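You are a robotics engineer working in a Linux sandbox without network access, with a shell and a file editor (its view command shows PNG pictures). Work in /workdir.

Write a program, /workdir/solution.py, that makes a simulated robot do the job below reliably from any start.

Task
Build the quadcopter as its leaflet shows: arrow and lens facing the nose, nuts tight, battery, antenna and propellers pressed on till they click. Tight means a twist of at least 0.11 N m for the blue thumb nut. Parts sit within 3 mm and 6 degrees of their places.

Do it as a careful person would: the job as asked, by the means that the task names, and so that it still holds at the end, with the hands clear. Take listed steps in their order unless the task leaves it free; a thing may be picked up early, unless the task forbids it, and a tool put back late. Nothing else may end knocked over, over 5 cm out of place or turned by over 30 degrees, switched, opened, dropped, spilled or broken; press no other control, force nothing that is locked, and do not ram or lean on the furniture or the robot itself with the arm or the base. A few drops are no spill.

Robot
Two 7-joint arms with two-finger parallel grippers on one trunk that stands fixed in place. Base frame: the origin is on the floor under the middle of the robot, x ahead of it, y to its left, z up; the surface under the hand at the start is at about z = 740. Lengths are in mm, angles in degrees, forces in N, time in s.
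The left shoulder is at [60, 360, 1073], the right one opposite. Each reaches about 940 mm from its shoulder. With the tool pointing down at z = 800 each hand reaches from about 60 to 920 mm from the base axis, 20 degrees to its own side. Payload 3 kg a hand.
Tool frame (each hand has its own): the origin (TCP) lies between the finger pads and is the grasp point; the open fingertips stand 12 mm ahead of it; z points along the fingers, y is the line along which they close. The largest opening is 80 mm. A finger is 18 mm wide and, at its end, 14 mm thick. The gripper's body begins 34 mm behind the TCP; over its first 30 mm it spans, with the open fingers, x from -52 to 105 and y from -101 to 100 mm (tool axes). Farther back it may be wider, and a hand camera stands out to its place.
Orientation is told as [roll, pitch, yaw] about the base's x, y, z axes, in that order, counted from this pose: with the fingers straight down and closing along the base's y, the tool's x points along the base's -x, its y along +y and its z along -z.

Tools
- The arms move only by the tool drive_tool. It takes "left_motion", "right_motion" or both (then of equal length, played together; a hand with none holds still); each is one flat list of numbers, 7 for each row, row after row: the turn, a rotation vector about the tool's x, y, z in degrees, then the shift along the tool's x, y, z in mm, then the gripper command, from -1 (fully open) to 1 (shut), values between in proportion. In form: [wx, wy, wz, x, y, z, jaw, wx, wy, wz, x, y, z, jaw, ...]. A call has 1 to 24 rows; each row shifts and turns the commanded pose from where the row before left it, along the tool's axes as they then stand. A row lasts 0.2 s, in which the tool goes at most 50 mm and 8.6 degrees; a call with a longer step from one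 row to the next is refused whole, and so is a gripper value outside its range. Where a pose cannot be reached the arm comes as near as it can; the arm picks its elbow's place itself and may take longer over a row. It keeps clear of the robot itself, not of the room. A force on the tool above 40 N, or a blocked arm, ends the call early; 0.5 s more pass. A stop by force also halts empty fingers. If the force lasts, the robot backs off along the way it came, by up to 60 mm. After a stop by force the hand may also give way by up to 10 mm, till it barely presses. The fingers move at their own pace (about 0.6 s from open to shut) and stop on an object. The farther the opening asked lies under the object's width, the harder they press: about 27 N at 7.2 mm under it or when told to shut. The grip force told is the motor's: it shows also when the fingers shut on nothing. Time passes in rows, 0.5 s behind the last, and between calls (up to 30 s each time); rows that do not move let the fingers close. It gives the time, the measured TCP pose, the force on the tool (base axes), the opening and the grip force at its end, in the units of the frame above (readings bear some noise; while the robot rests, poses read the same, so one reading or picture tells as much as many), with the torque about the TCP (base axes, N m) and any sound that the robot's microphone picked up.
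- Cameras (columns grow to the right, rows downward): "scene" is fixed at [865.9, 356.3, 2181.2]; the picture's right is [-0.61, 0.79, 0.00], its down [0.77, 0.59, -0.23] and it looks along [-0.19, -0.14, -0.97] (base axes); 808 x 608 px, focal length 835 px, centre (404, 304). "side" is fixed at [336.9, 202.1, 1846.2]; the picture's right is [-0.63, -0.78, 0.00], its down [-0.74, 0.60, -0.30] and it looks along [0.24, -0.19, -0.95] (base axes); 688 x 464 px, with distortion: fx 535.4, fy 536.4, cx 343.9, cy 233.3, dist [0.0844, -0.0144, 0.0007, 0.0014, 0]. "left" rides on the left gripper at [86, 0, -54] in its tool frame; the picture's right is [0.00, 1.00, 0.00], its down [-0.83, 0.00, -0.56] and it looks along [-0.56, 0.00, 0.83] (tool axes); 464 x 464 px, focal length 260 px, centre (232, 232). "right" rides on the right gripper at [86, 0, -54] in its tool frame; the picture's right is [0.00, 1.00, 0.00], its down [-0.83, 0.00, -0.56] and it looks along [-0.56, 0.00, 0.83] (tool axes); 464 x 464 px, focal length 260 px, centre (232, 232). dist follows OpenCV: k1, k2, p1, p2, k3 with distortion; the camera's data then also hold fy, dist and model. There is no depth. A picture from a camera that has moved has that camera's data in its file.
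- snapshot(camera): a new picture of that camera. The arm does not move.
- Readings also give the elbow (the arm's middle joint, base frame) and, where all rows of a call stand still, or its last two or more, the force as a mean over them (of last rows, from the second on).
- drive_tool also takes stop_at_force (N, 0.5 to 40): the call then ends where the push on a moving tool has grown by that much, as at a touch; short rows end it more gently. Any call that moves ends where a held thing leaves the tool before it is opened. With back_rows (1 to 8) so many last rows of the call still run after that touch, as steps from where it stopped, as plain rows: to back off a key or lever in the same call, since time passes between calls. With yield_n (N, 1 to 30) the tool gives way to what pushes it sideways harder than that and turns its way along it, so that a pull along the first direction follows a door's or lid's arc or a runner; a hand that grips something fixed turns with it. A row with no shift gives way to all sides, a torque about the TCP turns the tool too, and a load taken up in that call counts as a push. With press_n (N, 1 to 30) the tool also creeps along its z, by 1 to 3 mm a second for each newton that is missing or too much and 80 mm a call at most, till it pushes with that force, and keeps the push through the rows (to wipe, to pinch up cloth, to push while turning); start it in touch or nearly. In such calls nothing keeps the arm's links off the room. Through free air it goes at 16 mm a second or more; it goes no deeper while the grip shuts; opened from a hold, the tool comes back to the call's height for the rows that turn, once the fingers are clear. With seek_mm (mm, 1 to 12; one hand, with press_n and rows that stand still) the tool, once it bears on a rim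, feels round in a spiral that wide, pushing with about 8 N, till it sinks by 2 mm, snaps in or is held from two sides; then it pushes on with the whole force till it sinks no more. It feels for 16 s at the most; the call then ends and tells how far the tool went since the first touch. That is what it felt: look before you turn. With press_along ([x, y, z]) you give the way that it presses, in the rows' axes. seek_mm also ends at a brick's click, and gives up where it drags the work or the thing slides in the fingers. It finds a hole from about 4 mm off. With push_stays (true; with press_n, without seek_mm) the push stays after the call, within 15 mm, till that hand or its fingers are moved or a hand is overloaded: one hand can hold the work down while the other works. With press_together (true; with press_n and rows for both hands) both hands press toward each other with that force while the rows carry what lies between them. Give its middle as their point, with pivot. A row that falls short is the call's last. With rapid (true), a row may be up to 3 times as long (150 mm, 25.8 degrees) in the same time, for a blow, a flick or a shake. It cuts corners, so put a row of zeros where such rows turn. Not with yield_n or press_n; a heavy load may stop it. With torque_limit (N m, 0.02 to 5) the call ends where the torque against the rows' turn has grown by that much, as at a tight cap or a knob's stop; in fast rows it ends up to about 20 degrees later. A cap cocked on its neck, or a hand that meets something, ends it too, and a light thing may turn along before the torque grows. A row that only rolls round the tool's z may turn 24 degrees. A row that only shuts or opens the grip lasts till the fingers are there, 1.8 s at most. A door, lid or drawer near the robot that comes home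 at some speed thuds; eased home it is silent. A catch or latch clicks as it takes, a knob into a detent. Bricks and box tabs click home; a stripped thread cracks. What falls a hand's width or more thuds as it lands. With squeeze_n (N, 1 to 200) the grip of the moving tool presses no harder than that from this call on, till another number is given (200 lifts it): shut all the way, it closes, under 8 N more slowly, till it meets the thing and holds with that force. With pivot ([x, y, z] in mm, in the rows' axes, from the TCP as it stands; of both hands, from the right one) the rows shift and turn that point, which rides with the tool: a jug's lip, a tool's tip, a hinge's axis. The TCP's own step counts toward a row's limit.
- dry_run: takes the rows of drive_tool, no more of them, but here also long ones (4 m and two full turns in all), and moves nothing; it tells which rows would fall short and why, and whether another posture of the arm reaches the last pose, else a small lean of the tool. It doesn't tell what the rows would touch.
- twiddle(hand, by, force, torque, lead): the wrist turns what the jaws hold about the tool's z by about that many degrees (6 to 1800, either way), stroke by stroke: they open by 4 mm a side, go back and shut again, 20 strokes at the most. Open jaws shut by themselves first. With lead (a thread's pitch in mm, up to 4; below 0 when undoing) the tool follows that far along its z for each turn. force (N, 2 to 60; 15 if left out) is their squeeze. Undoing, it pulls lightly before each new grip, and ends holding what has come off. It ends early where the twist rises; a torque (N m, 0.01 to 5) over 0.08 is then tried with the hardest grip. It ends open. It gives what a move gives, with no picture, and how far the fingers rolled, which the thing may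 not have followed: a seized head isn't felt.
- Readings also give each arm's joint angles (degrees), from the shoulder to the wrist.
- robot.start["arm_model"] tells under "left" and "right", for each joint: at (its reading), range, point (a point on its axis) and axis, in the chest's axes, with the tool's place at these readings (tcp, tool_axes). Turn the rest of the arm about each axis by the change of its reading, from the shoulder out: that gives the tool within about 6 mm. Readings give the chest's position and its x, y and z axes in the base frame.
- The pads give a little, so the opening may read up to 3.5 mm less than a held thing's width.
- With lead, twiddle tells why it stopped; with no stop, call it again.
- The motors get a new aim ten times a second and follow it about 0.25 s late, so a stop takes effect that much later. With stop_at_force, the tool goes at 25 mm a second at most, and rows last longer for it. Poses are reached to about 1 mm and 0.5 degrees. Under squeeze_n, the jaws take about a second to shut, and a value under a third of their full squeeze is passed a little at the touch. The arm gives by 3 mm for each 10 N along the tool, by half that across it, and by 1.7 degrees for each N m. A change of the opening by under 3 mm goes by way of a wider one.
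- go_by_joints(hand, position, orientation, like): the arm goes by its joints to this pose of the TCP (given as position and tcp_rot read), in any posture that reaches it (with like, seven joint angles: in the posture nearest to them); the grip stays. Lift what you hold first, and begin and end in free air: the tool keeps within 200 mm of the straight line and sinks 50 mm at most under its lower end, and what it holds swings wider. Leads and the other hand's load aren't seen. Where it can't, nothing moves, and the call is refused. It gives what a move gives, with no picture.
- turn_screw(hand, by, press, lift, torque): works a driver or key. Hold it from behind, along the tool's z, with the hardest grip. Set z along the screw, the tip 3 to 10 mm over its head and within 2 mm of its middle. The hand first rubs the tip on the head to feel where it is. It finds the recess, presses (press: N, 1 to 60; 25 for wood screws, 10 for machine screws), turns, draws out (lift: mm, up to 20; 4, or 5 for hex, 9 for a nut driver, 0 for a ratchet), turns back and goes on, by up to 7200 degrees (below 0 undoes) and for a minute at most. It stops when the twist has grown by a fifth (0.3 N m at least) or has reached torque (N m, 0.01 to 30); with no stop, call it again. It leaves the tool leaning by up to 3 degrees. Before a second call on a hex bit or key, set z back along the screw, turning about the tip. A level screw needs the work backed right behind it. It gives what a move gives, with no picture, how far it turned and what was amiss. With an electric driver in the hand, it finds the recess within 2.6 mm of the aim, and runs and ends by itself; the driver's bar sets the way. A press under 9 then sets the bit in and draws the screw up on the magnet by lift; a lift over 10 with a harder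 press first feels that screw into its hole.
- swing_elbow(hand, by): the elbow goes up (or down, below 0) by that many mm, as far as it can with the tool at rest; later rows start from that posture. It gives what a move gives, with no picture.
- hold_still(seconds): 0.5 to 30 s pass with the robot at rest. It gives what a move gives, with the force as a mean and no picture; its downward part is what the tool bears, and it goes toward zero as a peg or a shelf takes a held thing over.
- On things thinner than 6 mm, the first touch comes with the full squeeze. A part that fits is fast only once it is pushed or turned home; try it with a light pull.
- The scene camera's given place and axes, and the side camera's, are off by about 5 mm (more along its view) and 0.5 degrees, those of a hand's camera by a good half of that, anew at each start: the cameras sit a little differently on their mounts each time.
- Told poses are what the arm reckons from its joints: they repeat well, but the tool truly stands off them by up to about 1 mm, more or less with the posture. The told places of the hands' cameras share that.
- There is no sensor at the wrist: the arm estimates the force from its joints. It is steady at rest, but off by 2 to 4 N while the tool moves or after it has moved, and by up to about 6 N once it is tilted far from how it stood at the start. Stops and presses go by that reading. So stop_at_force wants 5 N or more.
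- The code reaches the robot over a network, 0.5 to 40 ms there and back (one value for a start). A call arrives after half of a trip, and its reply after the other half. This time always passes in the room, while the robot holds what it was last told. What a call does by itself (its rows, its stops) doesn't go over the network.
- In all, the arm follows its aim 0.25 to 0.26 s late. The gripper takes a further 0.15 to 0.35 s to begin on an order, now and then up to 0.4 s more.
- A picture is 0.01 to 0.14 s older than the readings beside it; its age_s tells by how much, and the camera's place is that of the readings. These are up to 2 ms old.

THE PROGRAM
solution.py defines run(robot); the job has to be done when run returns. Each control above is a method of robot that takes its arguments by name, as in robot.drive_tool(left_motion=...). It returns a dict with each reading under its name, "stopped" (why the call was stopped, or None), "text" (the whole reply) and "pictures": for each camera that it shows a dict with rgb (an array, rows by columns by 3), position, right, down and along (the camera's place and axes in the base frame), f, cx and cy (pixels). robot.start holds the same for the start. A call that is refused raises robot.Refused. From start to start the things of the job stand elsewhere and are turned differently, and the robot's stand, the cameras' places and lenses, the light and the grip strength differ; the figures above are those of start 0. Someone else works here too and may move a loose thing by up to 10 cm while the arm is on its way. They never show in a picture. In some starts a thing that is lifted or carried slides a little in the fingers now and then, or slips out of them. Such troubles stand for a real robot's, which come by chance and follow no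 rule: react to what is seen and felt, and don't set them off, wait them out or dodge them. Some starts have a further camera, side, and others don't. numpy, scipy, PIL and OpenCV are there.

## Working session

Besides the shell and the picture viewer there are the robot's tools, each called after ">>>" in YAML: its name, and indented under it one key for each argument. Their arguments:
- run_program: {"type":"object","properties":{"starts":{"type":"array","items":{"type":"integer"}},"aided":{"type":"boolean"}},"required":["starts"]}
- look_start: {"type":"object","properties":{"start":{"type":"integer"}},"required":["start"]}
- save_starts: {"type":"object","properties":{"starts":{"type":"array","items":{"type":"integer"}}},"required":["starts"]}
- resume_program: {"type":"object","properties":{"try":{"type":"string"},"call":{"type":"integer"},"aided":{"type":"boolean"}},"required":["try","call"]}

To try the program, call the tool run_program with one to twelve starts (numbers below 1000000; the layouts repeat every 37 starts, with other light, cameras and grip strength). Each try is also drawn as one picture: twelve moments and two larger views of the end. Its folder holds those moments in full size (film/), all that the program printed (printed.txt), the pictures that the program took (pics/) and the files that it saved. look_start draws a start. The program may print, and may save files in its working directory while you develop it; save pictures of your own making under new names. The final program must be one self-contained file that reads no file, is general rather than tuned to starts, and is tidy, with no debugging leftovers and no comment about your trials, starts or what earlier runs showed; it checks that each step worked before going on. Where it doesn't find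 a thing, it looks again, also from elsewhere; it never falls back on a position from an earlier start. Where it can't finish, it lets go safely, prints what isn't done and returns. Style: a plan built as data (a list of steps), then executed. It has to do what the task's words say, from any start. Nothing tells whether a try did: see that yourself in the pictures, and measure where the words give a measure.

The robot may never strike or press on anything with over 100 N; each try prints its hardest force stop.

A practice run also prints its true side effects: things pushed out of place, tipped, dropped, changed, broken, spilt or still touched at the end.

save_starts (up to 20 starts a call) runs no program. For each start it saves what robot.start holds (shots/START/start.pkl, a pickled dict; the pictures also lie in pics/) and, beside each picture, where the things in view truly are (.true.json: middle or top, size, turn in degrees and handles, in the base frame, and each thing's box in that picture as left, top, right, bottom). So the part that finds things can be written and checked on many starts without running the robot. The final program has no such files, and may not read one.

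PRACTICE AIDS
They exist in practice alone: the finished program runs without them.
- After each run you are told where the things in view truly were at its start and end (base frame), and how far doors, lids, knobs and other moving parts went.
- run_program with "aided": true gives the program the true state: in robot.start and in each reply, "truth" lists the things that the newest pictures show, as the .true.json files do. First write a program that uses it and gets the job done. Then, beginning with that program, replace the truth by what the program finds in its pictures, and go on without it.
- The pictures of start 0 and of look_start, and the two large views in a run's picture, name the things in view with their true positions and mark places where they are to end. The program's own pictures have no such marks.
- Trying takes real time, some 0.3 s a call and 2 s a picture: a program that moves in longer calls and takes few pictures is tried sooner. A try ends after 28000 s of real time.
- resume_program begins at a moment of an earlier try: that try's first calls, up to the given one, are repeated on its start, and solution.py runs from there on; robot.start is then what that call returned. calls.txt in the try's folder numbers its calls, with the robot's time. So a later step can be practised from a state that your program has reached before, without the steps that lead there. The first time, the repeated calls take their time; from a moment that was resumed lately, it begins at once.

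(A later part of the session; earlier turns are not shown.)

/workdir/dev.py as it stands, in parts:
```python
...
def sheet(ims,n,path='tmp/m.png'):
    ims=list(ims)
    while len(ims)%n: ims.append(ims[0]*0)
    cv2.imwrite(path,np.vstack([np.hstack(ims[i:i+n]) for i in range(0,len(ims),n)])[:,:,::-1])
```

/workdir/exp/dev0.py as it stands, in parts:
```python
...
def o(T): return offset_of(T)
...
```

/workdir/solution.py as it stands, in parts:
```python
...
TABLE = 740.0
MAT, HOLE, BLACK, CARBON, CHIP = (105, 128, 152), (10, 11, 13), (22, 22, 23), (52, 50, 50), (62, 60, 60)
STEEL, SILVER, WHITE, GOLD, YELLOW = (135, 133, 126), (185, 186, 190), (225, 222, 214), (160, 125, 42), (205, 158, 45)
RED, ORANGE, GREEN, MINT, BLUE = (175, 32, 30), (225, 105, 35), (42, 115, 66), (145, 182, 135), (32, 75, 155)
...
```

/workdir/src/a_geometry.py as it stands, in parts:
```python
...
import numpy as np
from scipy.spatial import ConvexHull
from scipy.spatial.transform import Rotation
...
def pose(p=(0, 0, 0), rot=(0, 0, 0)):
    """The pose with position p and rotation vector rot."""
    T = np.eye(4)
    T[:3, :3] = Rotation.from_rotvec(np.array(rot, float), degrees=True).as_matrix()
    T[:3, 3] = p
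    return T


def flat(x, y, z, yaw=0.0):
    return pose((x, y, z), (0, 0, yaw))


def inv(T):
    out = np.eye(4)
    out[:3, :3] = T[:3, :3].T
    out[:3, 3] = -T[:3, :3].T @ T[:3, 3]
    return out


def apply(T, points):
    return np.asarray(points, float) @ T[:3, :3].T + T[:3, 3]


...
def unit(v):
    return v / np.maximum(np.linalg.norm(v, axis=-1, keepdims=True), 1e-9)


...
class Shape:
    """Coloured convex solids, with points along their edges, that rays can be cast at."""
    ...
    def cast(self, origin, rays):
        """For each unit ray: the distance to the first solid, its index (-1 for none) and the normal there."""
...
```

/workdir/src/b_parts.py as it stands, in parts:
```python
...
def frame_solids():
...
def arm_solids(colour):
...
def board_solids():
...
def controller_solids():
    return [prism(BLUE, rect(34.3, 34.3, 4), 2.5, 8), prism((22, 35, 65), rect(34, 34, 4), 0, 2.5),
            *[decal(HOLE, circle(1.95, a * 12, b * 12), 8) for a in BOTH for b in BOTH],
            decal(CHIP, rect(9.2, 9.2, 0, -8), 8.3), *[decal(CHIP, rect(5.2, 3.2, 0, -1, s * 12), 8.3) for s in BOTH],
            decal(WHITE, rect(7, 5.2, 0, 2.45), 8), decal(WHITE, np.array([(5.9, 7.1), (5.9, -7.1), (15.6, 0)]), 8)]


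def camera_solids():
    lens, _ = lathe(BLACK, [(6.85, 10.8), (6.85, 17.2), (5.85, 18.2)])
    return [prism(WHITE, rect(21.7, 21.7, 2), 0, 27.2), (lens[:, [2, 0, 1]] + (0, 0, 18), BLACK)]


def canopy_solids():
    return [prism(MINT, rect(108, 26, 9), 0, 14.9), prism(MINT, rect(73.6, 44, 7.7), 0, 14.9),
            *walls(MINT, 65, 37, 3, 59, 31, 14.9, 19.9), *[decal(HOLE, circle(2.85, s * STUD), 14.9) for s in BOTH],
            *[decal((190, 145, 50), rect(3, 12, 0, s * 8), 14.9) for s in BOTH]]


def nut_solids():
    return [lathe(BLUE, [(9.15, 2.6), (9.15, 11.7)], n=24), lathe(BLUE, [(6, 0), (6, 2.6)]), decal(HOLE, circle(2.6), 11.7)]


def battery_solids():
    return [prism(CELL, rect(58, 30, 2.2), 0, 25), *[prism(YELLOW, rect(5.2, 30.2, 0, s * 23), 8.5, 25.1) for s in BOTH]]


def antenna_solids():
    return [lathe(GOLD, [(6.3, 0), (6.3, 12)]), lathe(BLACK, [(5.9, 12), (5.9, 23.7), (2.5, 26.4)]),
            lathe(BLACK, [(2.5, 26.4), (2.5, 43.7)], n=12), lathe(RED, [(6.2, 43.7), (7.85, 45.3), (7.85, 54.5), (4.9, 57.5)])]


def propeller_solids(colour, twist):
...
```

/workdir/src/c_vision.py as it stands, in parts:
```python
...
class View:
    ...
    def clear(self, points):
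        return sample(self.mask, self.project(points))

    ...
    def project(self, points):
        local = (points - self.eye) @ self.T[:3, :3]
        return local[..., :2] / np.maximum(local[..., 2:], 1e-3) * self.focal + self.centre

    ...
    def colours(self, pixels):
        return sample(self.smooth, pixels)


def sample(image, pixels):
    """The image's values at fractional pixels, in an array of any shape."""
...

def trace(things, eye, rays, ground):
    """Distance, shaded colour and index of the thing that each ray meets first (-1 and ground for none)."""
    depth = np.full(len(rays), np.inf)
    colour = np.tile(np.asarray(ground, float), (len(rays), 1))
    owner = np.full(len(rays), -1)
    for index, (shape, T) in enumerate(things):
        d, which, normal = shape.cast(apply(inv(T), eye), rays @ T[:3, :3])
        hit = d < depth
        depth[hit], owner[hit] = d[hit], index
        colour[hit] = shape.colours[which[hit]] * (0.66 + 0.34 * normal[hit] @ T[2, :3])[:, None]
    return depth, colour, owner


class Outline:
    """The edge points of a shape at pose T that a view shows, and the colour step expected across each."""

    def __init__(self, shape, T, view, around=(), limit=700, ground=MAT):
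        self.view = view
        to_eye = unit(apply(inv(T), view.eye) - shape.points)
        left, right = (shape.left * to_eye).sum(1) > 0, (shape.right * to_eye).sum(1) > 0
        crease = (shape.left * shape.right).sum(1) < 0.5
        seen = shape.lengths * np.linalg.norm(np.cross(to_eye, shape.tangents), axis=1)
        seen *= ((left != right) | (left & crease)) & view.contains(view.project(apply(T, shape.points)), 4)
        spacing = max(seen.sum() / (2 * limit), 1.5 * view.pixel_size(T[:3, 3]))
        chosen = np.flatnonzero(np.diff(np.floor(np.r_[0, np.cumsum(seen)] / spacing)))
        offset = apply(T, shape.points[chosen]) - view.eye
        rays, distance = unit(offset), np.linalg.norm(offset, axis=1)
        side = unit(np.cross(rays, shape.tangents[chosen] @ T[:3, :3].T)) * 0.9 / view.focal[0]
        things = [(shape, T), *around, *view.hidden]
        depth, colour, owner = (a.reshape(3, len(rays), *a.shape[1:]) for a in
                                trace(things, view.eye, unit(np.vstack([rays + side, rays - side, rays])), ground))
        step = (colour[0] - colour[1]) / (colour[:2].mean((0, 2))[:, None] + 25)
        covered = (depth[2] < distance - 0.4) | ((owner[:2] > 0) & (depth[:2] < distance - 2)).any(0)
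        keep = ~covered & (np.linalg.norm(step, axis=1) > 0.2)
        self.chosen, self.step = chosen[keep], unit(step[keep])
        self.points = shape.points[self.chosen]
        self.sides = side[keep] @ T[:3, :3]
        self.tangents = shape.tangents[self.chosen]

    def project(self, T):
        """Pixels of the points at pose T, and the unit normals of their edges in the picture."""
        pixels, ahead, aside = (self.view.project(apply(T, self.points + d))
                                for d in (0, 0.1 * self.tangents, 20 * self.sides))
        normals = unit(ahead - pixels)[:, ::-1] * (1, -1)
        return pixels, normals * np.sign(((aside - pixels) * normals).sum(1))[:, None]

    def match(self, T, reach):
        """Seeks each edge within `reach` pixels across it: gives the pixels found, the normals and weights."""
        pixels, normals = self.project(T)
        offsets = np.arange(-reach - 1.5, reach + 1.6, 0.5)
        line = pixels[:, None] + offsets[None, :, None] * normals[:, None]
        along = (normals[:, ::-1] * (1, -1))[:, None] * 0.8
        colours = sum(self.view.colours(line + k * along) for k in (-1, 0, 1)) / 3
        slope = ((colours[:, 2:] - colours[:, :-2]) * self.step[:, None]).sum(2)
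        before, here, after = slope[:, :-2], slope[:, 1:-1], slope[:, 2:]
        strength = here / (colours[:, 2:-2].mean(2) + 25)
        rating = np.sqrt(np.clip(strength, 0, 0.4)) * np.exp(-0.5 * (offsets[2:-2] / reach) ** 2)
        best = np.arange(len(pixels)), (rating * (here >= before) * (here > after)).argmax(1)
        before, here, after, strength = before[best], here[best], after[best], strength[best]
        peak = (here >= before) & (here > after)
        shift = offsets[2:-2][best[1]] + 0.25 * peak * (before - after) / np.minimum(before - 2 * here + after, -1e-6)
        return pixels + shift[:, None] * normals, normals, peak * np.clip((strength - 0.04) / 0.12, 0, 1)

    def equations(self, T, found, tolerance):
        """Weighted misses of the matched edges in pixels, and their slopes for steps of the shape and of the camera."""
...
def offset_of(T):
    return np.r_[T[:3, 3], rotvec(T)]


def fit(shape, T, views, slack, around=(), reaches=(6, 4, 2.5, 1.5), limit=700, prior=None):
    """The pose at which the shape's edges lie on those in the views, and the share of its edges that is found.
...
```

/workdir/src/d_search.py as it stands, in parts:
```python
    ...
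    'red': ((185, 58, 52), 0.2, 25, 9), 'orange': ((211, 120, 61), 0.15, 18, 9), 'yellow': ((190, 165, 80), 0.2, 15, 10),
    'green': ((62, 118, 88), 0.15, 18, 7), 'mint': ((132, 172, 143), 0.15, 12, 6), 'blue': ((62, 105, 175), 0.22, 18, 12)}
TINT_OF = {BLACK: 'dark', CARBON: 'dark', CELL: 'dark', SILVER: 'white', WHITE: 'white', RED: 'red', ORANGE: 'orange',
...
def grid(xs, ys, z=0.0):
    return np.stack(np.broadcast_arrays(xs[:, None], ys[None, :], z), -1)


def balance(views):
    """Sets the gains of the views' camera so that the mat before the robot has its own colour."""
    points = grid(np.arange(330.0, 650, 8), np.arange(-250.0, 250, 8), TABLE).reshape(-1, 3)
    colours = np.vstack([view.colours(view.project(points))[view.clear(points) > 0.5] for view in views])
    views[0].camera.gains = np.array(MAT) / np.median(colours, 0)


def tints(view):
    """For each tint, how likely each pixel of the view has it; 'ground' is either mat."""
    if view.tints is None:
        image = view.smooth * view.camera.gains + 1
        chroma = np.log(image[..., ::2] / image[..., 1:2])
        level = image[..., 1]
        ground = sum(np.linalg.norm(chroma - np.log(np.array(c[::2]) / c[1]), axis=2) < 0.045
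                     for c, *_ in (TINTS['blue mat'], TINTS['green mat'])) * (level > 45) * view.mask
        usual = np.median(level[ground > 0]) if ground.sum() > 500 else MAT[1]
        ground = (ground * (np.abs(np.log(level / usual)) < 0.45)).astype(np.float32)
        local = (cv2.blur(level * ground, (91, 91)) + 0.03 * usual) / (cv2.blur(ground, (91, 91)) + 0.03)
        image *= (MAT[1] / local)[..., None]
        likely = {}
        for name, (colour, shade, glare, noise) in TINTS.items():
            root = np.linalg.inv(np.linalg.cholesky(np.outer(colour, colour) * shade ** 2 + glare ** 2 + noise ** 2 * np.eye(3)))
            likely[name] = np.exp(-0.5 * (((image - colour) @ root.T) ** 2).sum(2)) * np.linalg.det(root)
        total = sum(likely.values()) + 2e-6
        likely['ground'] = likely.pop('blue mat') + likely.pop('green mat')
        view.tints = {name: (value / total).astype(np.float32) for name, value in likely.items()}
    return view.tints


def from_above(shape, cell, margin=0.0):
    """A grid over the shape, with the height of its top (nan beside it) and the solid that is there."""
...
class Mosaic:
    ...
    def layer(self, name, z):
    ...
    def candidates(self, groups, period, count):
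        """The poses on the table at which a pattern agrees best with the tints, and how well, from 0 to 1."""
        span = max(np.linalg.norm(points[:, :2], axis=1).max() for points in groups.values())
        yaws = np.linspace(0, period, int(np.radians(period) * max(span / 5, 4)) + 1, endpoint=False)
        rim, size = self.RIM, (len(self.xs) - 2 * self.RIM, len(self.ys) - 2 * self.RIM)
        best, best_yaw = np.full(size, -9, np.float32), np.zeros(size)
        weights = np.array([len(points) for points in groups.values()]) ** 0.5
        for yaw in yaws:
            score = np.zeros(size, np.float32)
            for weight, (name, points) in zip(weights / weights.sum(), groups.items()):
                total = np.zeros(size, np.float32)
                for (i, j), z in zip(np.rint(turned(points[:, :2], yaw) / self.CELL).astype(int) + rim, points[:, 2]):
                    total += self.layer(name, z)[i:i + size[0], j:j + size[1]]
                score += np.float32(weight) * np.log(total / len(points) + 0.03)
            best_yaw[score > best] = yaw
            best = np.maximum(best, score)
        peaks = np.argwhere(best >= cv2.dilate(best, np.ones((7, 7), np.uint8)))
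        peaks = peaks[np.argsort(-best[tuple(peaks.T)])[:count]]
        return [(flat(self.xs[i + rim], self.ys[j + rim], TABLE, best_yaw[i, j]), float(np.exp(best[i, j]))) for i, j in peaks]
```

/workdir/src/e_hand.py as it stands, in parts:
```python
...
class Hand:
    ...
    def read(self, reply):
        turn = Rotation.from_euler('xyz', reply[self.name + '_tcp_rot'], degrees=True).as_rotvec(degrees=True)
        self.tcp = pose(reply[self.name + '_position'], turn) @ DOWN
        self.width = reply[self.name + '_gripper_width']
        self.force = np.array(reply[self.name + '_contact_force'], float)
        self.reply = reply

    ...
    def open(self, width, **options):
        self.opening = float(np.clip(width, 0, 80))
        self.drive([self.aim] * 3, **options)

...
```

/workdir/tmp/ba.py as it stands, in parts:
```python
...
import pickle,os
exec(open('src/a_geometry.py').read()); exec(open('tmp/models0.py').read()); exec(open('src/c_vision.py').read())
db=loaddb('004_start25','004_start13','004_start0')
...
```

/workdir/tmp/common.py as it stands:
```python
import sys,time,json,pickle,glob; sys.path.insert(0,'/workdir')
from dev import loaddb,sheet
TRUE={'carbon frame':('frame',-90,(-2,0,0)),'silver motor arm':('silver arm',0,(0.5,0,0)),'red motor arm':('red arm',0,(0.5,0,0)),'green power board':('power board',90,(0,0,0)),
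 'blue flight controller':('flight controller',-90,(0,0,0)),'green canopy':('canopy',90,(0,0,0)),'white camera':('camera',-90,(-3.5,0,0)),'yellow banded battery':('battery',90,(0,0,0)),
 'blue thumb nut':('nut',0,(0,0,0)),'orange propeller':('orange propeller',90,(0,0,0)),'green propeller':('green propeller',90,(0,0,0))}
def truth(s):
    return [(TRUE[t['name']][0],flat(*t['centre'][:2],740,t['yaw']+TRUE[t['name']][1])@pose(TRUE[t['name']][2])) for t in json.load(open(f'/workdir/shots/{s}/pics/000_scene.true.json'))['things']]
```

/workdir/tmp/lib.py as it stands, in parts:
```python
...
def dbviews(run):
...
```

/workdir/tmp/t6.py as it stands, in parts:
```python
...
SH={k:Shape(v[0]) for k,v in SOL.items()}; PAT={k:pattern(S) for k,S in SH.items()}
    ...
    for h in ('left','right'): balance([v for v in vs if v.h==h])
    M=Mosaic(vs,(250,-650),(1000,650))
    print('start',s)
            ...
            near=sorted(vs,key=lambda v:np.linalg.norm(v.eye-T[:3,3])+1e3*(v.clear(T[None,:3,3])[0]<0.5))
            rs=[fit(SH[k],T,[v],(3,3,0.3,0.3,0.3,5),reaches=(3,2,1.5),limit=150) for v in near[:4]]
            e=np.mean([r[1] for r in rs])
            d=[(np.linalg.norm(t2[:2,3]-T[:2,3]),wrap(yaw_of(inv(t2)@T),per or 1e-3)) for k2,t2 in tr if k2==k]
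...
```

View /workdir/tmp/m.png

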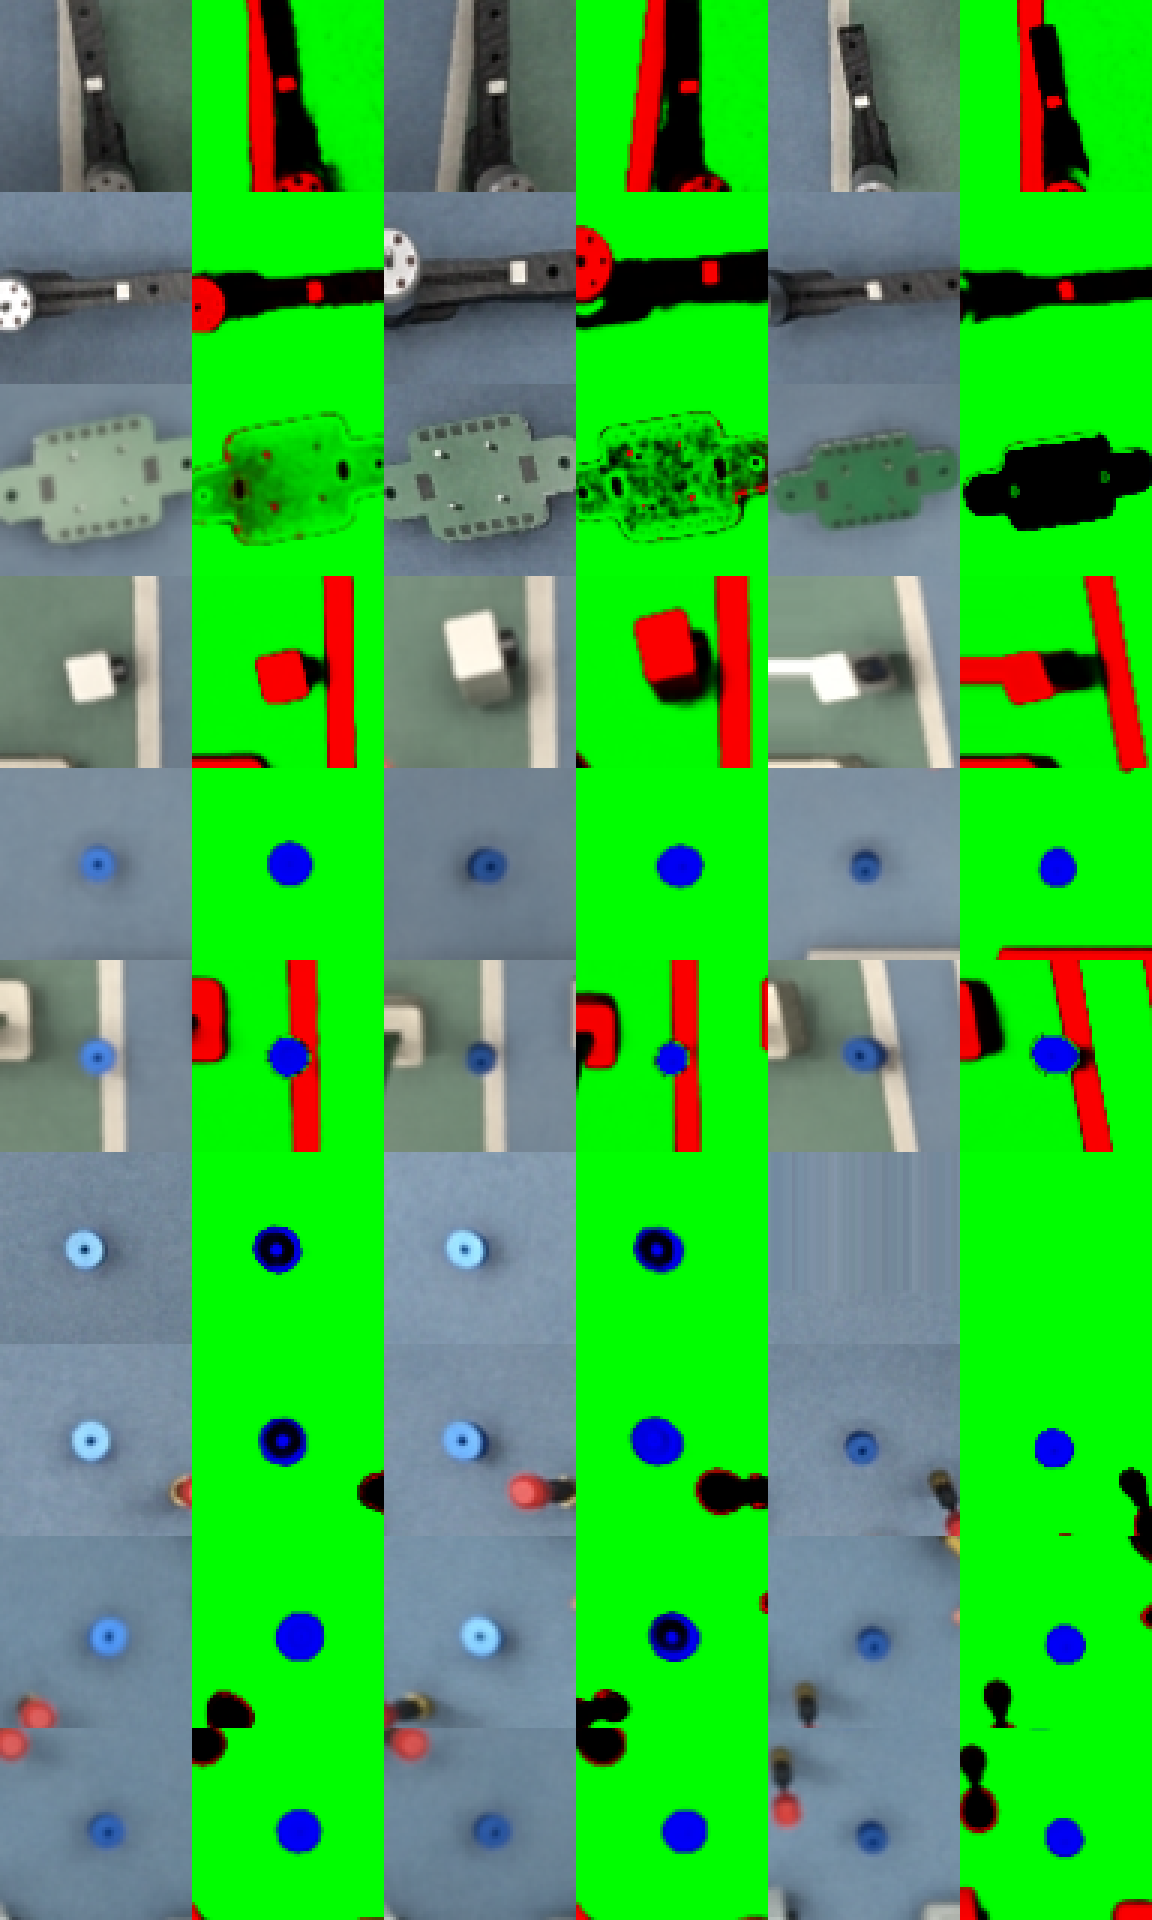

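```bash
cd /workdir && python - <<'EOF'
s=open('src/c_vision.py').read()
a=s.index('def trace('); b=s.index('class Outline')
s=s[:a]+'''def trace(things, eye, rays):
    """For the thing that each ray meets first: its distance, its colour without and with glare, and its index."""
    depth = np.full(len(rays), np.inf)
    colour = np.tile(np.array(MAT, float), (len(rays), 2, 1))
    owner = np.full(len(rays), -1)
    for index, (shape, T) in enumerate(things):
        d, which, normal = shape.cast(apply(inv(T), eye), rays @ T[:3, :3])
        hit = d < depth
        depth[hit], owner[hit] = d[hit], index
        own, up = shape.colours[which[hit]], (normal[hit] @ T[2, :3])[:, None]
        colour[hit, 0] = own * (0.66 + 0.34 * up)
        colour[hit, 1] = colour[hit, 0] + (up > 0.9) * np.minimum(own.max(1, keepdims=True), 100)
    return depth, colour, owner


'''+s[b:]
s=s.replace("around=(), limit=700, ground=MAT):","around=(), limit=700):").replace("unit(np.vstack([rays + side, rays - side, rays])), ground))","unit(np.vstack([rays + side, rays - side, rays]))))")
s=s.replace("step = (colour[0] - colour[1]) / (colour[:2].mean((0, 2))[:, None] + 25)","step = (colour[0] - colour[1]) / (colour[:2].mean((0, 3))[..., None] + 25)")
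s=s.replace("keep = ~covered & (np.linalg.norm(step, axis=1) > 0.2)","keep = ~covered & (np.linalg.norm(step[:, 0], axis=1) > 0.2)")
s=s.replace("slope = ((colours[:, 2:] - colours[:, :-2]) * self.step[:, None]).sum(2)","slope = ((colours[:, 2:] - colours[:, :-2]) @ self.step.transpose(0, 2, 1)).max(2)")
open('src/c_vision.py','w').write(s)
s=open('src/d_search.py').read()
s=s.replace("""'blue': ((62, 105, 175), 0.22, 18, 12)}""","""'blue': ((62, 105, 175), 0.22, 18, 12),
    'blue in glare': ((130, 190, 245), 0.12, 12, 9)}""")
s=s.replace("""        view.tints = {""","""        likely['blue'] += likely.pop('blue in glare')
        view.tints = {""")
s=s.replace("""                score += np.float32""","""                score += np.float32""")
s=s.replace("""                    total += self.layer(name, z)[i:i + size[0], j:j + size[1]]""","""                    total += (ring if name == 'ground' else self.layer(name, z))[i:i + size[0], j:j + size[1]]""")
s=s.replace("""        for yaw in yaws:
""","""        ring = (self.layer('ground', 0) + 1 - self.layer(max(groups.keys() - {'ground'}, key=lambda n: len(groups[n])), 6)) / 2
        for yaw in yaws:
""")
open('src/d_search.py','w').write(s)
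EOF
cat >> tmp/lib.py <<'EOF'
def fakecal(vs,s):
    "calibrate survey cameras on true part poses"
    tr=[(k,T) for k,T in truth(s) if k in ('frame','red arm','canopy','battery','orange propeller','silver arm')]
    shp={'frame':Shape(frame_solids()),'red arm':Shape(arm_solids(RED)),'silver arm':Shape(arm_solids(SILVER)),'canopy':Shape(canopy_solids()),'battery':Shape(battery_solids()),'orange propeller':Shape(propeller_solids(ORANGE,1))}
    for h in ('left','right'):
        V=[v for v in vs if v.h==h]; L=[]
        for v in V:
            for k,T in tr:
                if v.clear(T[None,:3,3])[0]<0.5: continue
                own,sc=fit(shp[k],T,[v],(8,8,0.3,0.3,0.3,3),reaches=(6,4,2,1.5),limit=150)
                if sc>0.5: o=Outline(shp[k],own,v,limit=150); L.append((o,o.match(own,1.5),T))
        cam=V[0].camera; st=1/np.array([3.5]*3+[.4]*3)
        for tol in (10,5,2,1.5,1.5):
            m,J=zip(*[o.equations(T,f,tol) for o,f,T in L]); A=np.vstack([np.vstack(J)[:,6:],np.diag(st)]); b=np.concatenate([*m,-offset_of(cam.error)*st])
            d=np.linalg.solve(A.T@A,A.T@b); cam.error=cam.error@pose(d[:3],d[3:])
        print(h,offset_of(cam.error))
EOF
python - <<'EOF'
s=open('/workdir/tmp/t6.py').read()
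s=s.replace("    M=Mosaic","    fakecal(vs,s); t=time.time()\n    M=Mosaic").replace("n+3)","n+5)")
s=s.replace("""            rs=[fit(SH[k],T,[v],(3,3,0.3,0.3,0.3,5),reaches=(3,2,1.5),limit=150) for v in near[:4]]
            e=np.mean([r[1] for r in rs])""","""            T,e=max([fit(SH[k],T@flat(0,0,0,a),near[:6:2]+near[6:7],(3,3,0.3,0.3,0.3,15),reaches=(3,2,1.5),limit=150) for a in ((0,90,180,270) if k in('camera','flight controller') else (0,))],key=lambda r:r[1])""")
open('/workdir/tmp/t6.py','w').write(s)
EOF
(python tmp/t6.py 0 4 7 > tmp/o1.txt & python tmp/t6.py 14 21 25 > tmp/o2.txt; wait); cat tmp/o1.txt tmp/o2.txt
```

```text
left [-1.02 -1.84  4.42  0.03  0.06  0.05]
right [ 1.54 -2.42 -4.43  0.48 -0.23  0.06]
start 0
  frame              0.80/0.82*(0,-0) 0.56/0.12 0.54/0.09 0.51/0.11 0.51/0.11 0.49/0.07
  red arm            0.92/0.82*(1,1) 0.92/0.82*(0,0) 0.55/0.25 0.51/0.24 0.48/0.14 0.45/0.10 0.44/0.11
  silver arm         0.91/0.83*(0,0) 0.86/0.48 0.86/0.74*(0,-0) 0.72/0.13 0.72/0.36 0.71/0.10 0.71/0.12
  power board        0.80/0.85*(0,-0) 0.37/0.10 0.37/0.14 0.36/0.12 0.33/0.14 0.33/0.10
  flight controller  0.87/0.91*(1,-0) 0.30/0.13 0.30/0.12 0.30/0.16 0.30/0.10 0.28/0.16
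  camera             0.90/0.90*(1,0) 0.85/0.23 0.84/0.18 0.82/0.24 0.81/0.26 0.77/0.25
  canopy             0.96/0.87*(0,0) 0.52/0.06 0.50/0.12 0.45/0.06 0.45/0.07 0.39/0.14
  nut                0.95/0.93*(1,0) 0.94/0.97*(0,0) 0.80/0.44 0.77/0.39 0.76/0.39 0.72/0.38 0.30/0.18
  battery            0.74/0.90*(1,0) 0.46/0.10 0.44/0.11 0.43/0.24 0.38/0.06 0.37/0.28
  antenna            0.86/0.89[431,-76] 0.78/0.19[878,389] 0.58/0.21[544,-403] 0.57/0.06[965,603] 0.57/0.04[951,631] 0.57/0.04[962,647]
  orange propeller   0.77/0.94*(1,0) 0.71/0.94*(0,0) 0.52/0.27 0.40/0.31 0.40/0.21 0.39/0.15 0.35/0.08
  green propeller    0.86/0.93*(1,0) 0.86/0.91*(1,-0) 0.59/0.25 0.53/0.27 0.52/0.26 0.49/0.30 0.47/0.06
17.49689221382141
left [-3.36 -2.01 -2.8  -0.18 -0.17 -0.19]
right [ 0.8   2.98  5.32 -0.01 -0.11  0.08]
start 4
  frame              0.76/0.77*(0,0) 0.55/0.10 0.53/0.05 0.51/0.03 0.50/0.04 0.50/0.04
  red arm            0.91/0.81*(0,-0) 0.91/0.77*(0,0) 0.62/0.21 0.60/0.13 0.55/0.11 0.55/0.17 0.50/0.12
  silver arm         0.93/0.79*(1,-0) 0.81/0.72*(1,-0) 0.74/0.10 0.74/0.21 0.72/0.25 0.71/0.10 0.71/0.16
  power board        1.00/0.84*(0,-1) 0.60/0.09 0.51/0.16 0.45/0.06 0.35/0.14 0.33/0.08
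  flight controller  0.89/0.88*(1,0) 0.72/0.40*(12,-180) 0.38/0.20 0.34/0.36 0.31/0.27 0.30/0.11
  camera             0.88/0.28 0.88/0.37 0.87/0.81*(1,0) 0.83/0.19 0.82/0.23 0.82/0.14
  canopy             0.92/0.86*(1,0) 0.50/0.05 0.49/0.05 0.49/0.10 0.49/0.06 0.38/0.10
  nut                0.96/0.95*(1,0) 0.95/0.92*(0,0) 0.79/0.48 0.78/0.38 0.73/0.40 0.68/0.34 0.52/0.33
  battery            0.60/0.73*(0,-1) 0.41/0.04 0.41/0.02 0.40/0.19 0.39/0.11 0.37/0.22
  antenna            0.87/0.93[931,-368] 0.59/0.27[738,343] 0.59/0.28[740,-602] 0.58/0.28[693,-649] 0.57/0.24[714,184] 0.54/0.30[746,-649]
  orange propeller   0.75/0.92*(0,0) 0.67/0.77*(0,1) 0.66/0.29 0.49/0.08 0.48/0.15 0.47/0.21 0.46/0.10
  green propeller    0.90/0.85*(0,0) 0.88/0.85*(1,-0) 0.63/0.14 0.62/0.10 0.61/0.11 0.59/0.16 0.58/0.15
15.050014972686768
left [-0.3   3.26  0.9  -0.2   0.05  0.04]
right [ 2.98 -0.86  0.73  0.03 -0.08  0.05]
start 7
  frame              0.83/0.78*(0,0) 0.58/0.12 0.55/0.09 0.53/0.04 0.51/0.11 0.51/0.06
  red arm            0.89/0.81*(1,-0) 0.84/0.71*(1,-1) 0.51/0.19 0.49/0.12 0.49/0.09 0.48/0.11 0.46/0.14
  silver arm         0.96/0.80*(1,-0) 0.95/0.76*(0,-0) 0.76/0.12 0.72/0.17 0.72/0.14 0.71/0.09 0.71/0.15
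  power board        0.94/0.80*(0,0) 0.44/0.10 0.39/0.08 0.39/0.09 0.35/0.05 0.26/0.07
  flight controller  0.90/0.92*(0,0) 0.51/0.25 0.49/0.23 0.43/0.13 0.42/0.28 0.35/0.18
  camera             0.83/0.37 0.83/0.22 0.81/0.50 0.81/0.22 0.81/0.20 0.80/0.41
  canopy             0.92/0.82*(0,0) 0.58/0.08 0.56/0.08 0.50/0.06 0.49/0.08 0.49/0.11
  nut                0.98/0.88*(1,0) 0.97/0.98*(0,0) 0.79/0.38 0.72/0.32 0.69/0.14 0.62/0.35 0.46/0.37
  battery            0.77/0.79*(0,0) 0.54/0.12 0.50/0.30 0.46/0.09 0.45/0.07 0.43/0.27
  antenna            0.82/0.82[665,-329] 0.69/0.35[387,634] 0.57/0.01[954,-602] 0.56/0.30[545,-596] 0.54/0.27[696,240] 0.54/0.30[596,-648]
  orange propeller   0.76/0.94*(0,1) 0.76/0.95*(0,0) 0.50/0.21 0.47/0.13 0.43/0.13 0.36/0.24 0.35/0.19
  green propeller    0.90/0.72*(1,-0) 0.88/0.85*(0,-0) 0.62/0.32 0.51/0.16 0.51/0.06 0.49/0.08 0.48/0.14
15.19666576385498
left [-0.6   3.26  2.58  0.08  0.02  0.  ]
right [-0.82 -0.3  -0.79  0.58  0.2  -0.29]
start 14
  frame              0.82/0.70*(0,0) 0.58/0.03 0.58/0.03 0.58/0.04 0.58/0.06 0.58/0.06
  red arm            0.88/0.71*(2,-0) 0.87/0.63*(0,0) 0.66/0.24 0.49/0.13 0.42/0.14 0.42/0.16 0.42/0.13
  silver arm         0.93/0.60*(0,0) 0.87/0.62*(1,0) 0.81/0.28 0.69/0.12 0.68/0.08 0.68/0.07 0.67/0.08
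  power board        0.98/0.54*(0,0) 0.45/0.09 0.45/0.09 0.44/0.15 0.42/0.13 0.27/0.06
  flight controller  0.83/0.69*(1,1) 0.32/0.12 0.31/0.18 0.31/0.11 0.30/0.12 0.27/0.10
  camera             0.88/0.75*(1,-0) 0.87/0.25 0.84/0.18 0.83/0.37 0.83/0.40 0.83/0.22
  canopy             0.96/0.76*(1,-0) 0.50/0.05 0.50/0.06 0.42/0.06 0.36/0.06 0.29/0.03
  nut                0.97/0.90*(0,0) 0.95/0.87*(1,0) 0.78/0.31 0.78/0.43 0.68/0.20 0.64/0.29 0.29/0.16
  battery            0.73/0.80*(0,-1) 0.43/0.28 0.40/0.13 0.39/0.04 0.37/0.12 0.34/0.16
  antenna            0.84/0.82[730,-161] 0.58/0.17[739,144] 0.57/0.00[955,608] 0.57/0.01[988,619] 0.50/0.28[698,-551] 0.47/0.27[700,-504]
  orange propeller   0.65/0.90*(1,0) 0.60/0.92*(0,0) 0.56/0.23 0.53/0.26 0.51/0.28 0.45/0.09 0.45/0.13
  green propeller    0.90/0.90*(0,-0) 0.87/0.82*(1,-0) 0.57/0.30 0.49/0.14 0.44/0.05 0.44/0.29 0.42/0.07
17.711547136306763
left [ 1.35 -3.88 -1.2  -0.29  0.19 -0.41]
right [-1.41 -1.04  0.1   0.19 -0.32 -0.15]
start 21
  frame              0.84/0.73*(1,-0) 0.57/0.12 0.57/0.06 0.53/0.09 0.53/0.04 0.51/0.05
  red arm            0.89/0.68*(1,-0) 0.85/0.67*(0,-1) 0.54/0.24 0.53/0.09 0.49/0.13 0.48/0.10 0.46/0.09
  silver arm         0.93/0.71*(1,0) 0.92/0.69*(0,0) 0.81/0.14 0.75/0.20 0.74/0.09 0.74/0.16 0.69/0.11
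  power board        0.99/0.69*(1,0) 0.62/0.08 0.40/0.08 0.36/0.04 0.35/0.14 0.32/0.09
  flight controller  0.92/0.80*(1,-0) 0.54/0.13 0.53/0.16 0.53/0.31 0.53/0.16 0.52/0.15
  camera             0.95/0.23 0.90/0.85*(1,0) 0.83/0.35 0.81/0.42 0.80/0.35 0.79/0.17
  canopy             0.97/0.80*(0,0) 0.51/0.08 0.48/0.07 0.47/0.06 0.45/0.05 0.42/0.05
  nut                0.96/0.90*(1,0) 0.95/0.88*(1,-0) 0.76/0.35 0.76/0.30 0.75/0.26 0.75/0.24 0.65/0.34
  battery            0.62/0.78*(0,0) 0.41/0.07 0.39/0.03 0.39/0.04 0.36/0.11 0.35/0.17
  antenna            0.84/0.80[701,-360] 0.56/0.21[753,393] 0.54/0.27[544,-650] 0.54/0.26[595,-649] 0.49/0.09[757,365] 0.48/0.25[542,-544]
  orange propeller   0.72/0.85*(1,-0) 0.66/0.77*(0,1) 0.57/0.29 0.53/0.20 0.46/0.09 0.44/0.10 0.41/0.09
  green propeller    0.92/0.86*(1,0) 0.88/0.80*(0,0) 0.58/0.19 0.50/0.14 0.44/0.09 0.44/0.13 0.44/0.17
15.285647869110107
left [-3.08  0.39  2.77  0.27  0.13 -0.19]
right [ 0.71  1.23 -3.95  0.04 -0.24 -0.14]
start 25
  frame              0.87/0.77*(0,0) 0.60/0.13 0.46/0.02 0.45/0.12 0.44/0.03 0.44/0.02
  red arm            0.94/0.73*(1,0) 0.90/0.71*(1,-0) 0.55/0.09 0.50/0.11 0.50/0.11 0.47/0.07 0.46/0.08
  silver arm         0.94/0.76*(0,-0) 0.81/0.14 0.78/0.72*(0,-0) 0.73/0.27 0.73/0.20 0.69/0.12 0.69/0.19
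  power board        0.67/0.73*(0,-0) 0.45/0.07 0.41/0.09 0.36/0.05 0.36/0.06 0.36/0.14
  flight controller  0.93/0.90*(1,0) 0.64/0.17 0.61/0.13 0.48/0.15 0.46/0.22 0.45/0.14
  camera             0.95/0.25 0.84/0.27*(2,37) 0.81/0.34 0.79/0.19 0.78/0.36 0.78/0.23
  canopy             0.94/0.85*(1,-0) 0.53/0.05 0.53/0.11 0.50/0.05 0.49/0.06 0.49/0.09
  nut                0.97/0.87*(0,0) 0.84/0.92*(1,0) 0.78/0.30 0.77/0.34 0.76/0.32 0.75/0.28 0.63/0.10
  battery            0.66/0.66*(0,1) 0.66/0.28*(12,-2) 0.53/0.27 0.39/0.15 0.38/0.14 0.38/0.08
  antenna            0.81/0.78[597,-407] 0.60/0.39[428,284] 0.59/0.25[669,311] 0.56/0.28[544,-650] 0.56/0.23[595,-649] 0.55/0.40[428,267]
  orange propeller   0.74/0.92*(0,1) 0.74/0.92*(0,-0) 0.38/0.11 0.36/0.22 0.36/0.09 0.34/0.08 0.34/0.17
  green propeller    0.95/0.89*(0,-0) 0.89/0.86*(1,-0) 0.56/0.20 0.50/0.14 0.50/0.13 0.49/0.20 0.48/0.17
15.254600286483765
```

```bash
cd /workdir && cat >> src/d_search.py <<'EOF'


# ---------------------------------------------------------------- how high things stand on the table

def stereo(a, b):
    """Points on all but the bare mats, from two views of which b lies to the right of a."""
    across = unit(b.eye - a.eye)
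    along = unit(a.T[:3, 2] - across * (a.T[:3, 2] @ across))
    pixels = grid(np.arange(float(a.size[1])), np.arange(-96.0, a.size[0]))[..., 1::-1]
    rays = np.dstack([(pixels - a.centre) / a.focal, np.ones(pixels.shape[:2])]) @ np.array([across, np.cross(along, across), along])
    images = [sample(view.image, view.project(view.eye + 100 * rays)) for view in (a, b)]
    matcher = cv2.StereoSGBM_create(16, 80, 5, P1=300, P2=2400, disp12MaxDiff=1, uniquenessRatio=8, speckleWindowSize=40,
                                    speckleRange=1, mode=cv2.STEREO_SGBM_MODE_HH)
    shift = matcher.compute(*[np.clip(image * 110 / image.mean(), 0, 255).astype(np.uint8) for image in images]) / 16
    points = a.eye + rays[shift > 16] * (a.focal[0] * np.linalg.norm(b.eye - a.eye) / shift[shift > 16])[:, None]
    return points[(a.clear(points) * b.clear(points) > 0.5) & (sample(tints(a)['ground'], a.project(points)) < 0.5)]


class Relief:
    """A map of heights over the table."""
    CELL, LOW, SIZE = 2.5, np.array([100.0, -850.0]), (440, 680)

    def __init__(self, heights=None):
        self.heights = np.zeros(self.SIZE, np.float32) if heights is None else heights.astype(np.float32)

    def cells(self, points):
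        return tuple(np.clip(np.rint((points[..., :2] - self.LOW) / self.CELL).astype(int), 0, np.array(self.SIZE) - 1).T)

    def add(self, points):
        np.maximum.at(self.heights, self.cells(points), points[:, 2] - TABLE)
        return self

    def grown(self, by):
        n = 2 * int(round(by / self.CELL)) + 1
        return Relief(cv2.dilate(self.heights, cv2.getStructuringElement(cv2.MORPH_ELLIPSE, (n, n))))

    def at(self, points):
        return self.heights[self.cells(points)].T


def furniture(pairs, parts):
    """The relief of all that stands on the table but the parts, whose relief is given."""
    views = [view for pair in pairs for view in pair]
    points = np.vstack([stereo(*pair) for pair in pairs])
    near_parts = parts.grown(14)
    points = points[(points[:, 2] > TABLE + 14) & ((near_parts.at(points) == 0) | (points[:, 2] > TABLE + near_parts.at(points) + 25))]
    bare = [cv2.erode(tints(view)['ground'], np.ones((5, 5), np.uint8)) * view.mask for view in views]
    points = points[sum(sample(image, view.project(points)) for image, view in zip(bare, views)) < 0.9]
    neighbours = cKDTree(points).query(points, 12)[0][:, -1]
    tall = Relief().add(points[neighbours < 8]).heights
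    tall = cv2.morphologyEx(tall, cv2.MORPH_CLOSE, cv2.getStructuringElement(cv2.MORPH_ELLIPSE, (11, 11)))
    floor = grid(*[Relief.LOW[k] + Relief.CELL * np.arange(Relief.SIZE[k]) for k in (0, 1)], TABLE)
    free = sum(sample(tints(view)['ground'] * view.mask, view.project(floor)) for view in views) > 0.9
    unknown = (~free & (parts.grown(5).heights == 0)).astype(np.uint8)
    unknown = cv2.morphologyEx(unknown, cv2.MORPH_OPEN, cv2.getStructuringElement(cv2.MORPH_ELLIPSE, (11, 11)))
    return Relief(np.maximum(tall, 20 * unknown))
EOF
sed -i 's/from scipy.spatial import ConvexHull/from scipy.spatial import ConvexHull, cKDTree/' src/a_geometry.py
cat > tmp/t8.py <<'EOF'
exec(open('/workdir/tmp/lib.py').read())
SOL={'frame':frame_solids(),'red arm':arm_solids(RED),'silver arm':arm_solids(SILVER),'power board':board_solids(),'flight controller':controller_solids(),'camera':camera_solids(),
 'canopy':canopy_solids(),'nut':nut_solids(),'battery':battery_solids(),'antenna':antenna_solids(),'orange propeller':propeller_solids(ORANGE,1),'green propeller':propeller_solids(MINT,-1)}
TOP={}
for k,v in SOL.items():
    p=from_above(Shape(v),1.5)[0]; TOP[k]=p[np.isfinite(p[...,2])]
ims=[]
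for s in (0,4,7,14,21,25):
    vs=dbviews(f'006_start{s}'); tr=truth(s); t=time.time()
    for h in ('left','right'): balance([v for v in vs if v.h==h])
    P=Relief()
    for k,T in tr: P.add(apply(T,TOP[k]))
    pairs=[(vs[i],vs[i+2]) for i in (0,1,4,5,8,9,12,13)]
    F=furniture(pairs,P); print(time.time()-t)
    col=cv2.applyColorMap(np.clip(np.sqrt(F.heights)*14,0,255).astype('uint8'),cv2.COLORMAP_TURBO)[:,:,::-1].copy(); col[P.heights>0]=255
    ims.append(col[::-1,::-1])
    pickle.dump(F.heights,open(f'tmp/relief{s}.pkl','wb'))
sheet(ims,2)
EOF
python tmp/t8.py
```

```text
4.934675693511963
4.2686378955841064
4.40506911277771
4.62250018119812
4.386273145675659
4.309076547622681
```

View /workdir/tmp/m.png

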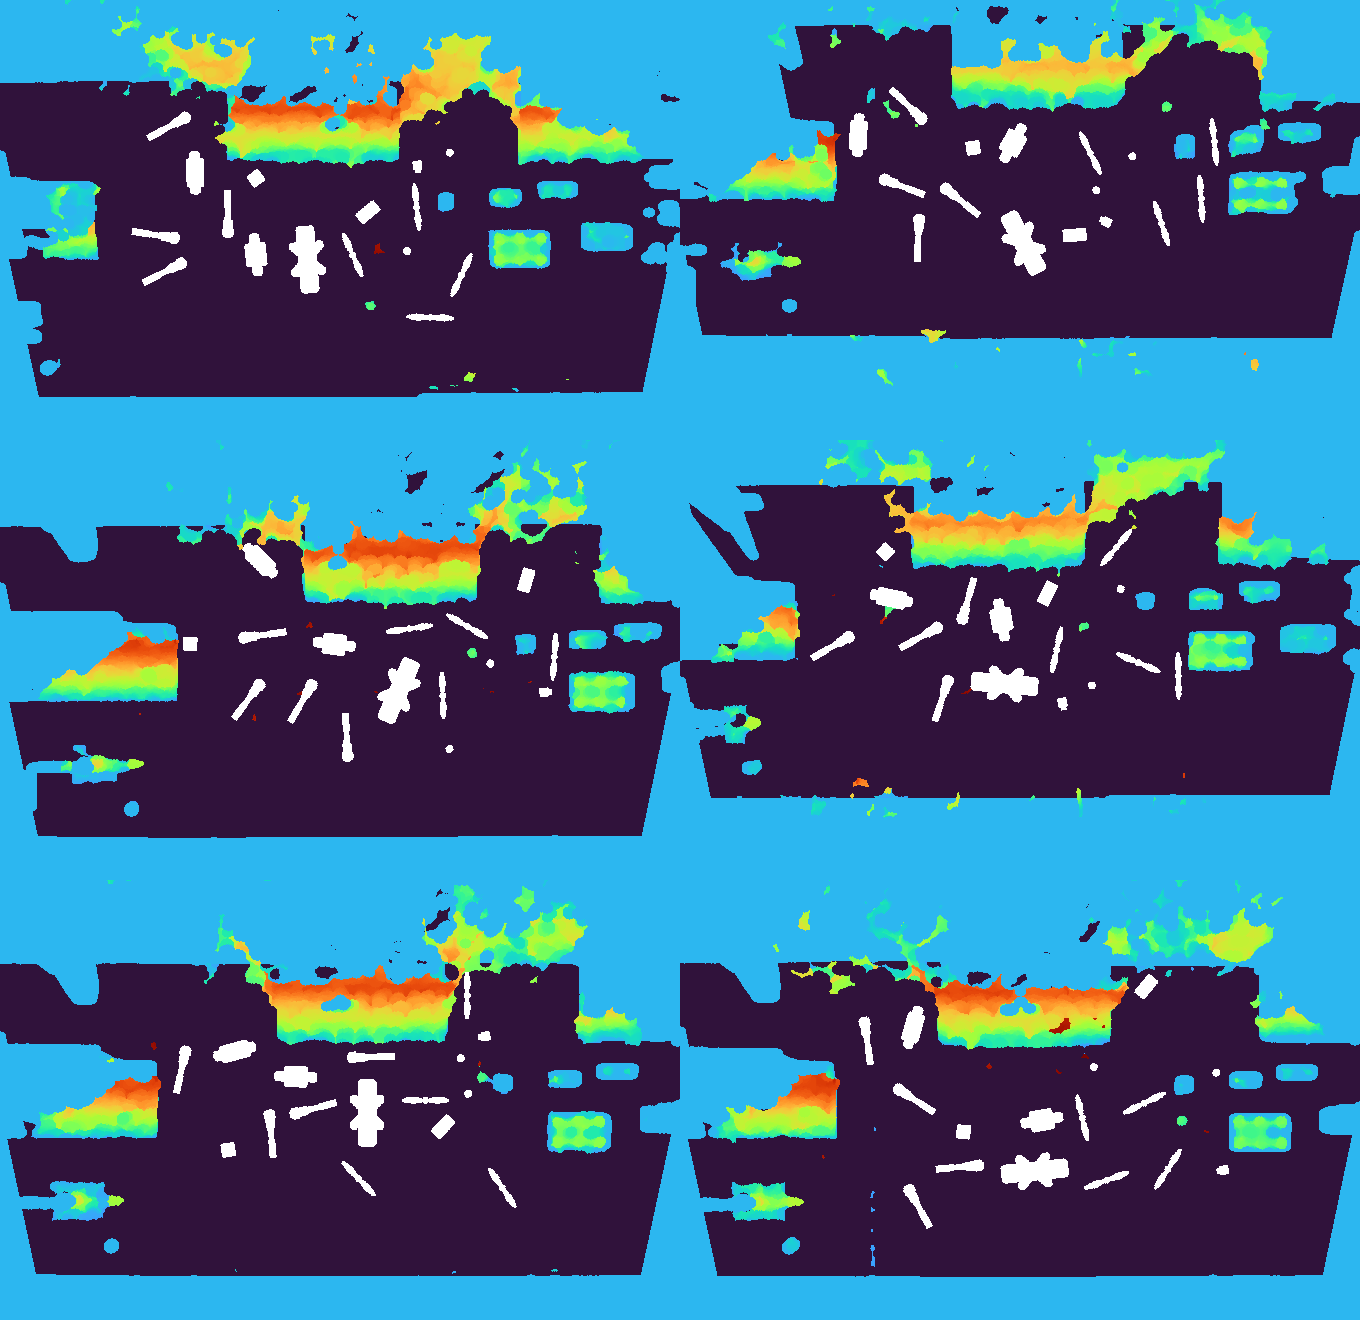

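```bash
cd /workdir && ls src exp
```

```text
exp:
dev0.py
e1.py
e2.py

src:
a_geometry.py
b_parts.py
c_vision.py
d_search.py
e_hand.py
```

```bash
cd /workdir && python - <<'EOF'
s=open('src/d_search.py').read()
s=s.replace("""    points = a.eye + rays[shift > 16] * (a.focal[0] * np.linalg.norm(b.eye - a.eye) / shift[shift > 16])[:, None]
""","""    grey = cv2.GaussianBlur(images[0].mean(2), (0, 0), 1)
    sure = (shift > 16) & (cv2.blur(np.abs(np.gradient(grey, axis=1)), (3, 3)) > 0.012 * grey.mean())
    points = a.eye + rays[sure] * (a.focal[0] * np.linalg.norm(b.eye - a.eye) / shift[sure])[:, None]
""")
a=s.index("    neighbours = cKDTree")
s=s[:a]+'''    tall = Relief().add(points[cKDTree(points).query(points, 12)[0][:, -1] < 9]).heights
    tall = cv2.morphologyEx(tall, cv2.MORPH_CLOSE, disc(14))
    floor = grid(*[Relief.LOW[k] + Relief.CELL * np.arange(Relief.SIZE[k]) for k in (0, 1)], TABLE)
    free = sum(sample(tints(view)['ground'] * view.mask, view.project(floor)) for view in views) > 0.9
    covered = cv2.morphologyEx((~free & (parts.grown(5).heights == 0)).astype(np.uint8), cv2.MORPH_OPEN, disc(12))
    count, blobs = cv2.connectedComponents((tall > 0).astype(np.uint8))
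    tall *= (np.bincount(blobs.ravel(), covered.ravel(), count) > 0.2 * np.bincount(blobs.ravel()))[blobs]
    heights = np.maximum(tall, 20 * covered)
    for row in range(1, len(heights)):
        heights[row] = np.maximum(heights[row], covered[row] * heights[row - 1])
    heights[np.flatnonzero(cv2.erode(1 - covered, disc(12)).sum(1) > 60)[-1] + 7:] = 320
    return Relief(heights)
'''
s=s.replace("""        n = 2 * int(round(by / self.CELL)) + 1
        return Relief(cv2.dilate(self.heights, cv2.getStructuringElement(cv2.MORPH_ELLIPSE, (n, n))))""","""        return Relief(cv2.dilate(self.heights, disc(by)))""")
s=s.replace("def furniture(","""def disc(radius):
    return cv2.getStructuringElement(cv2.MORPH_ELLIPSE, (2 * int(round(radius / Relief.CELL)) + 1,) * 2)


def furniture(""")
open('src/d_search.py','w').write(s)
EOF
python tmp/t8.py && python -c "
import cv2; im=cv2.imread('/workdir/tmp/m.png'); cv2.imwrite('/workdir/tmp/m.png',cv2.resize(im,None,fx=0.8,fy=0.8,interpolation=cv2.INTER_AREA))"
```

```text
4.814821481704712
4.1792333126068115
3.8311495780944824
4.257462501525879
4.192898988723755
4.3419106006622314
```

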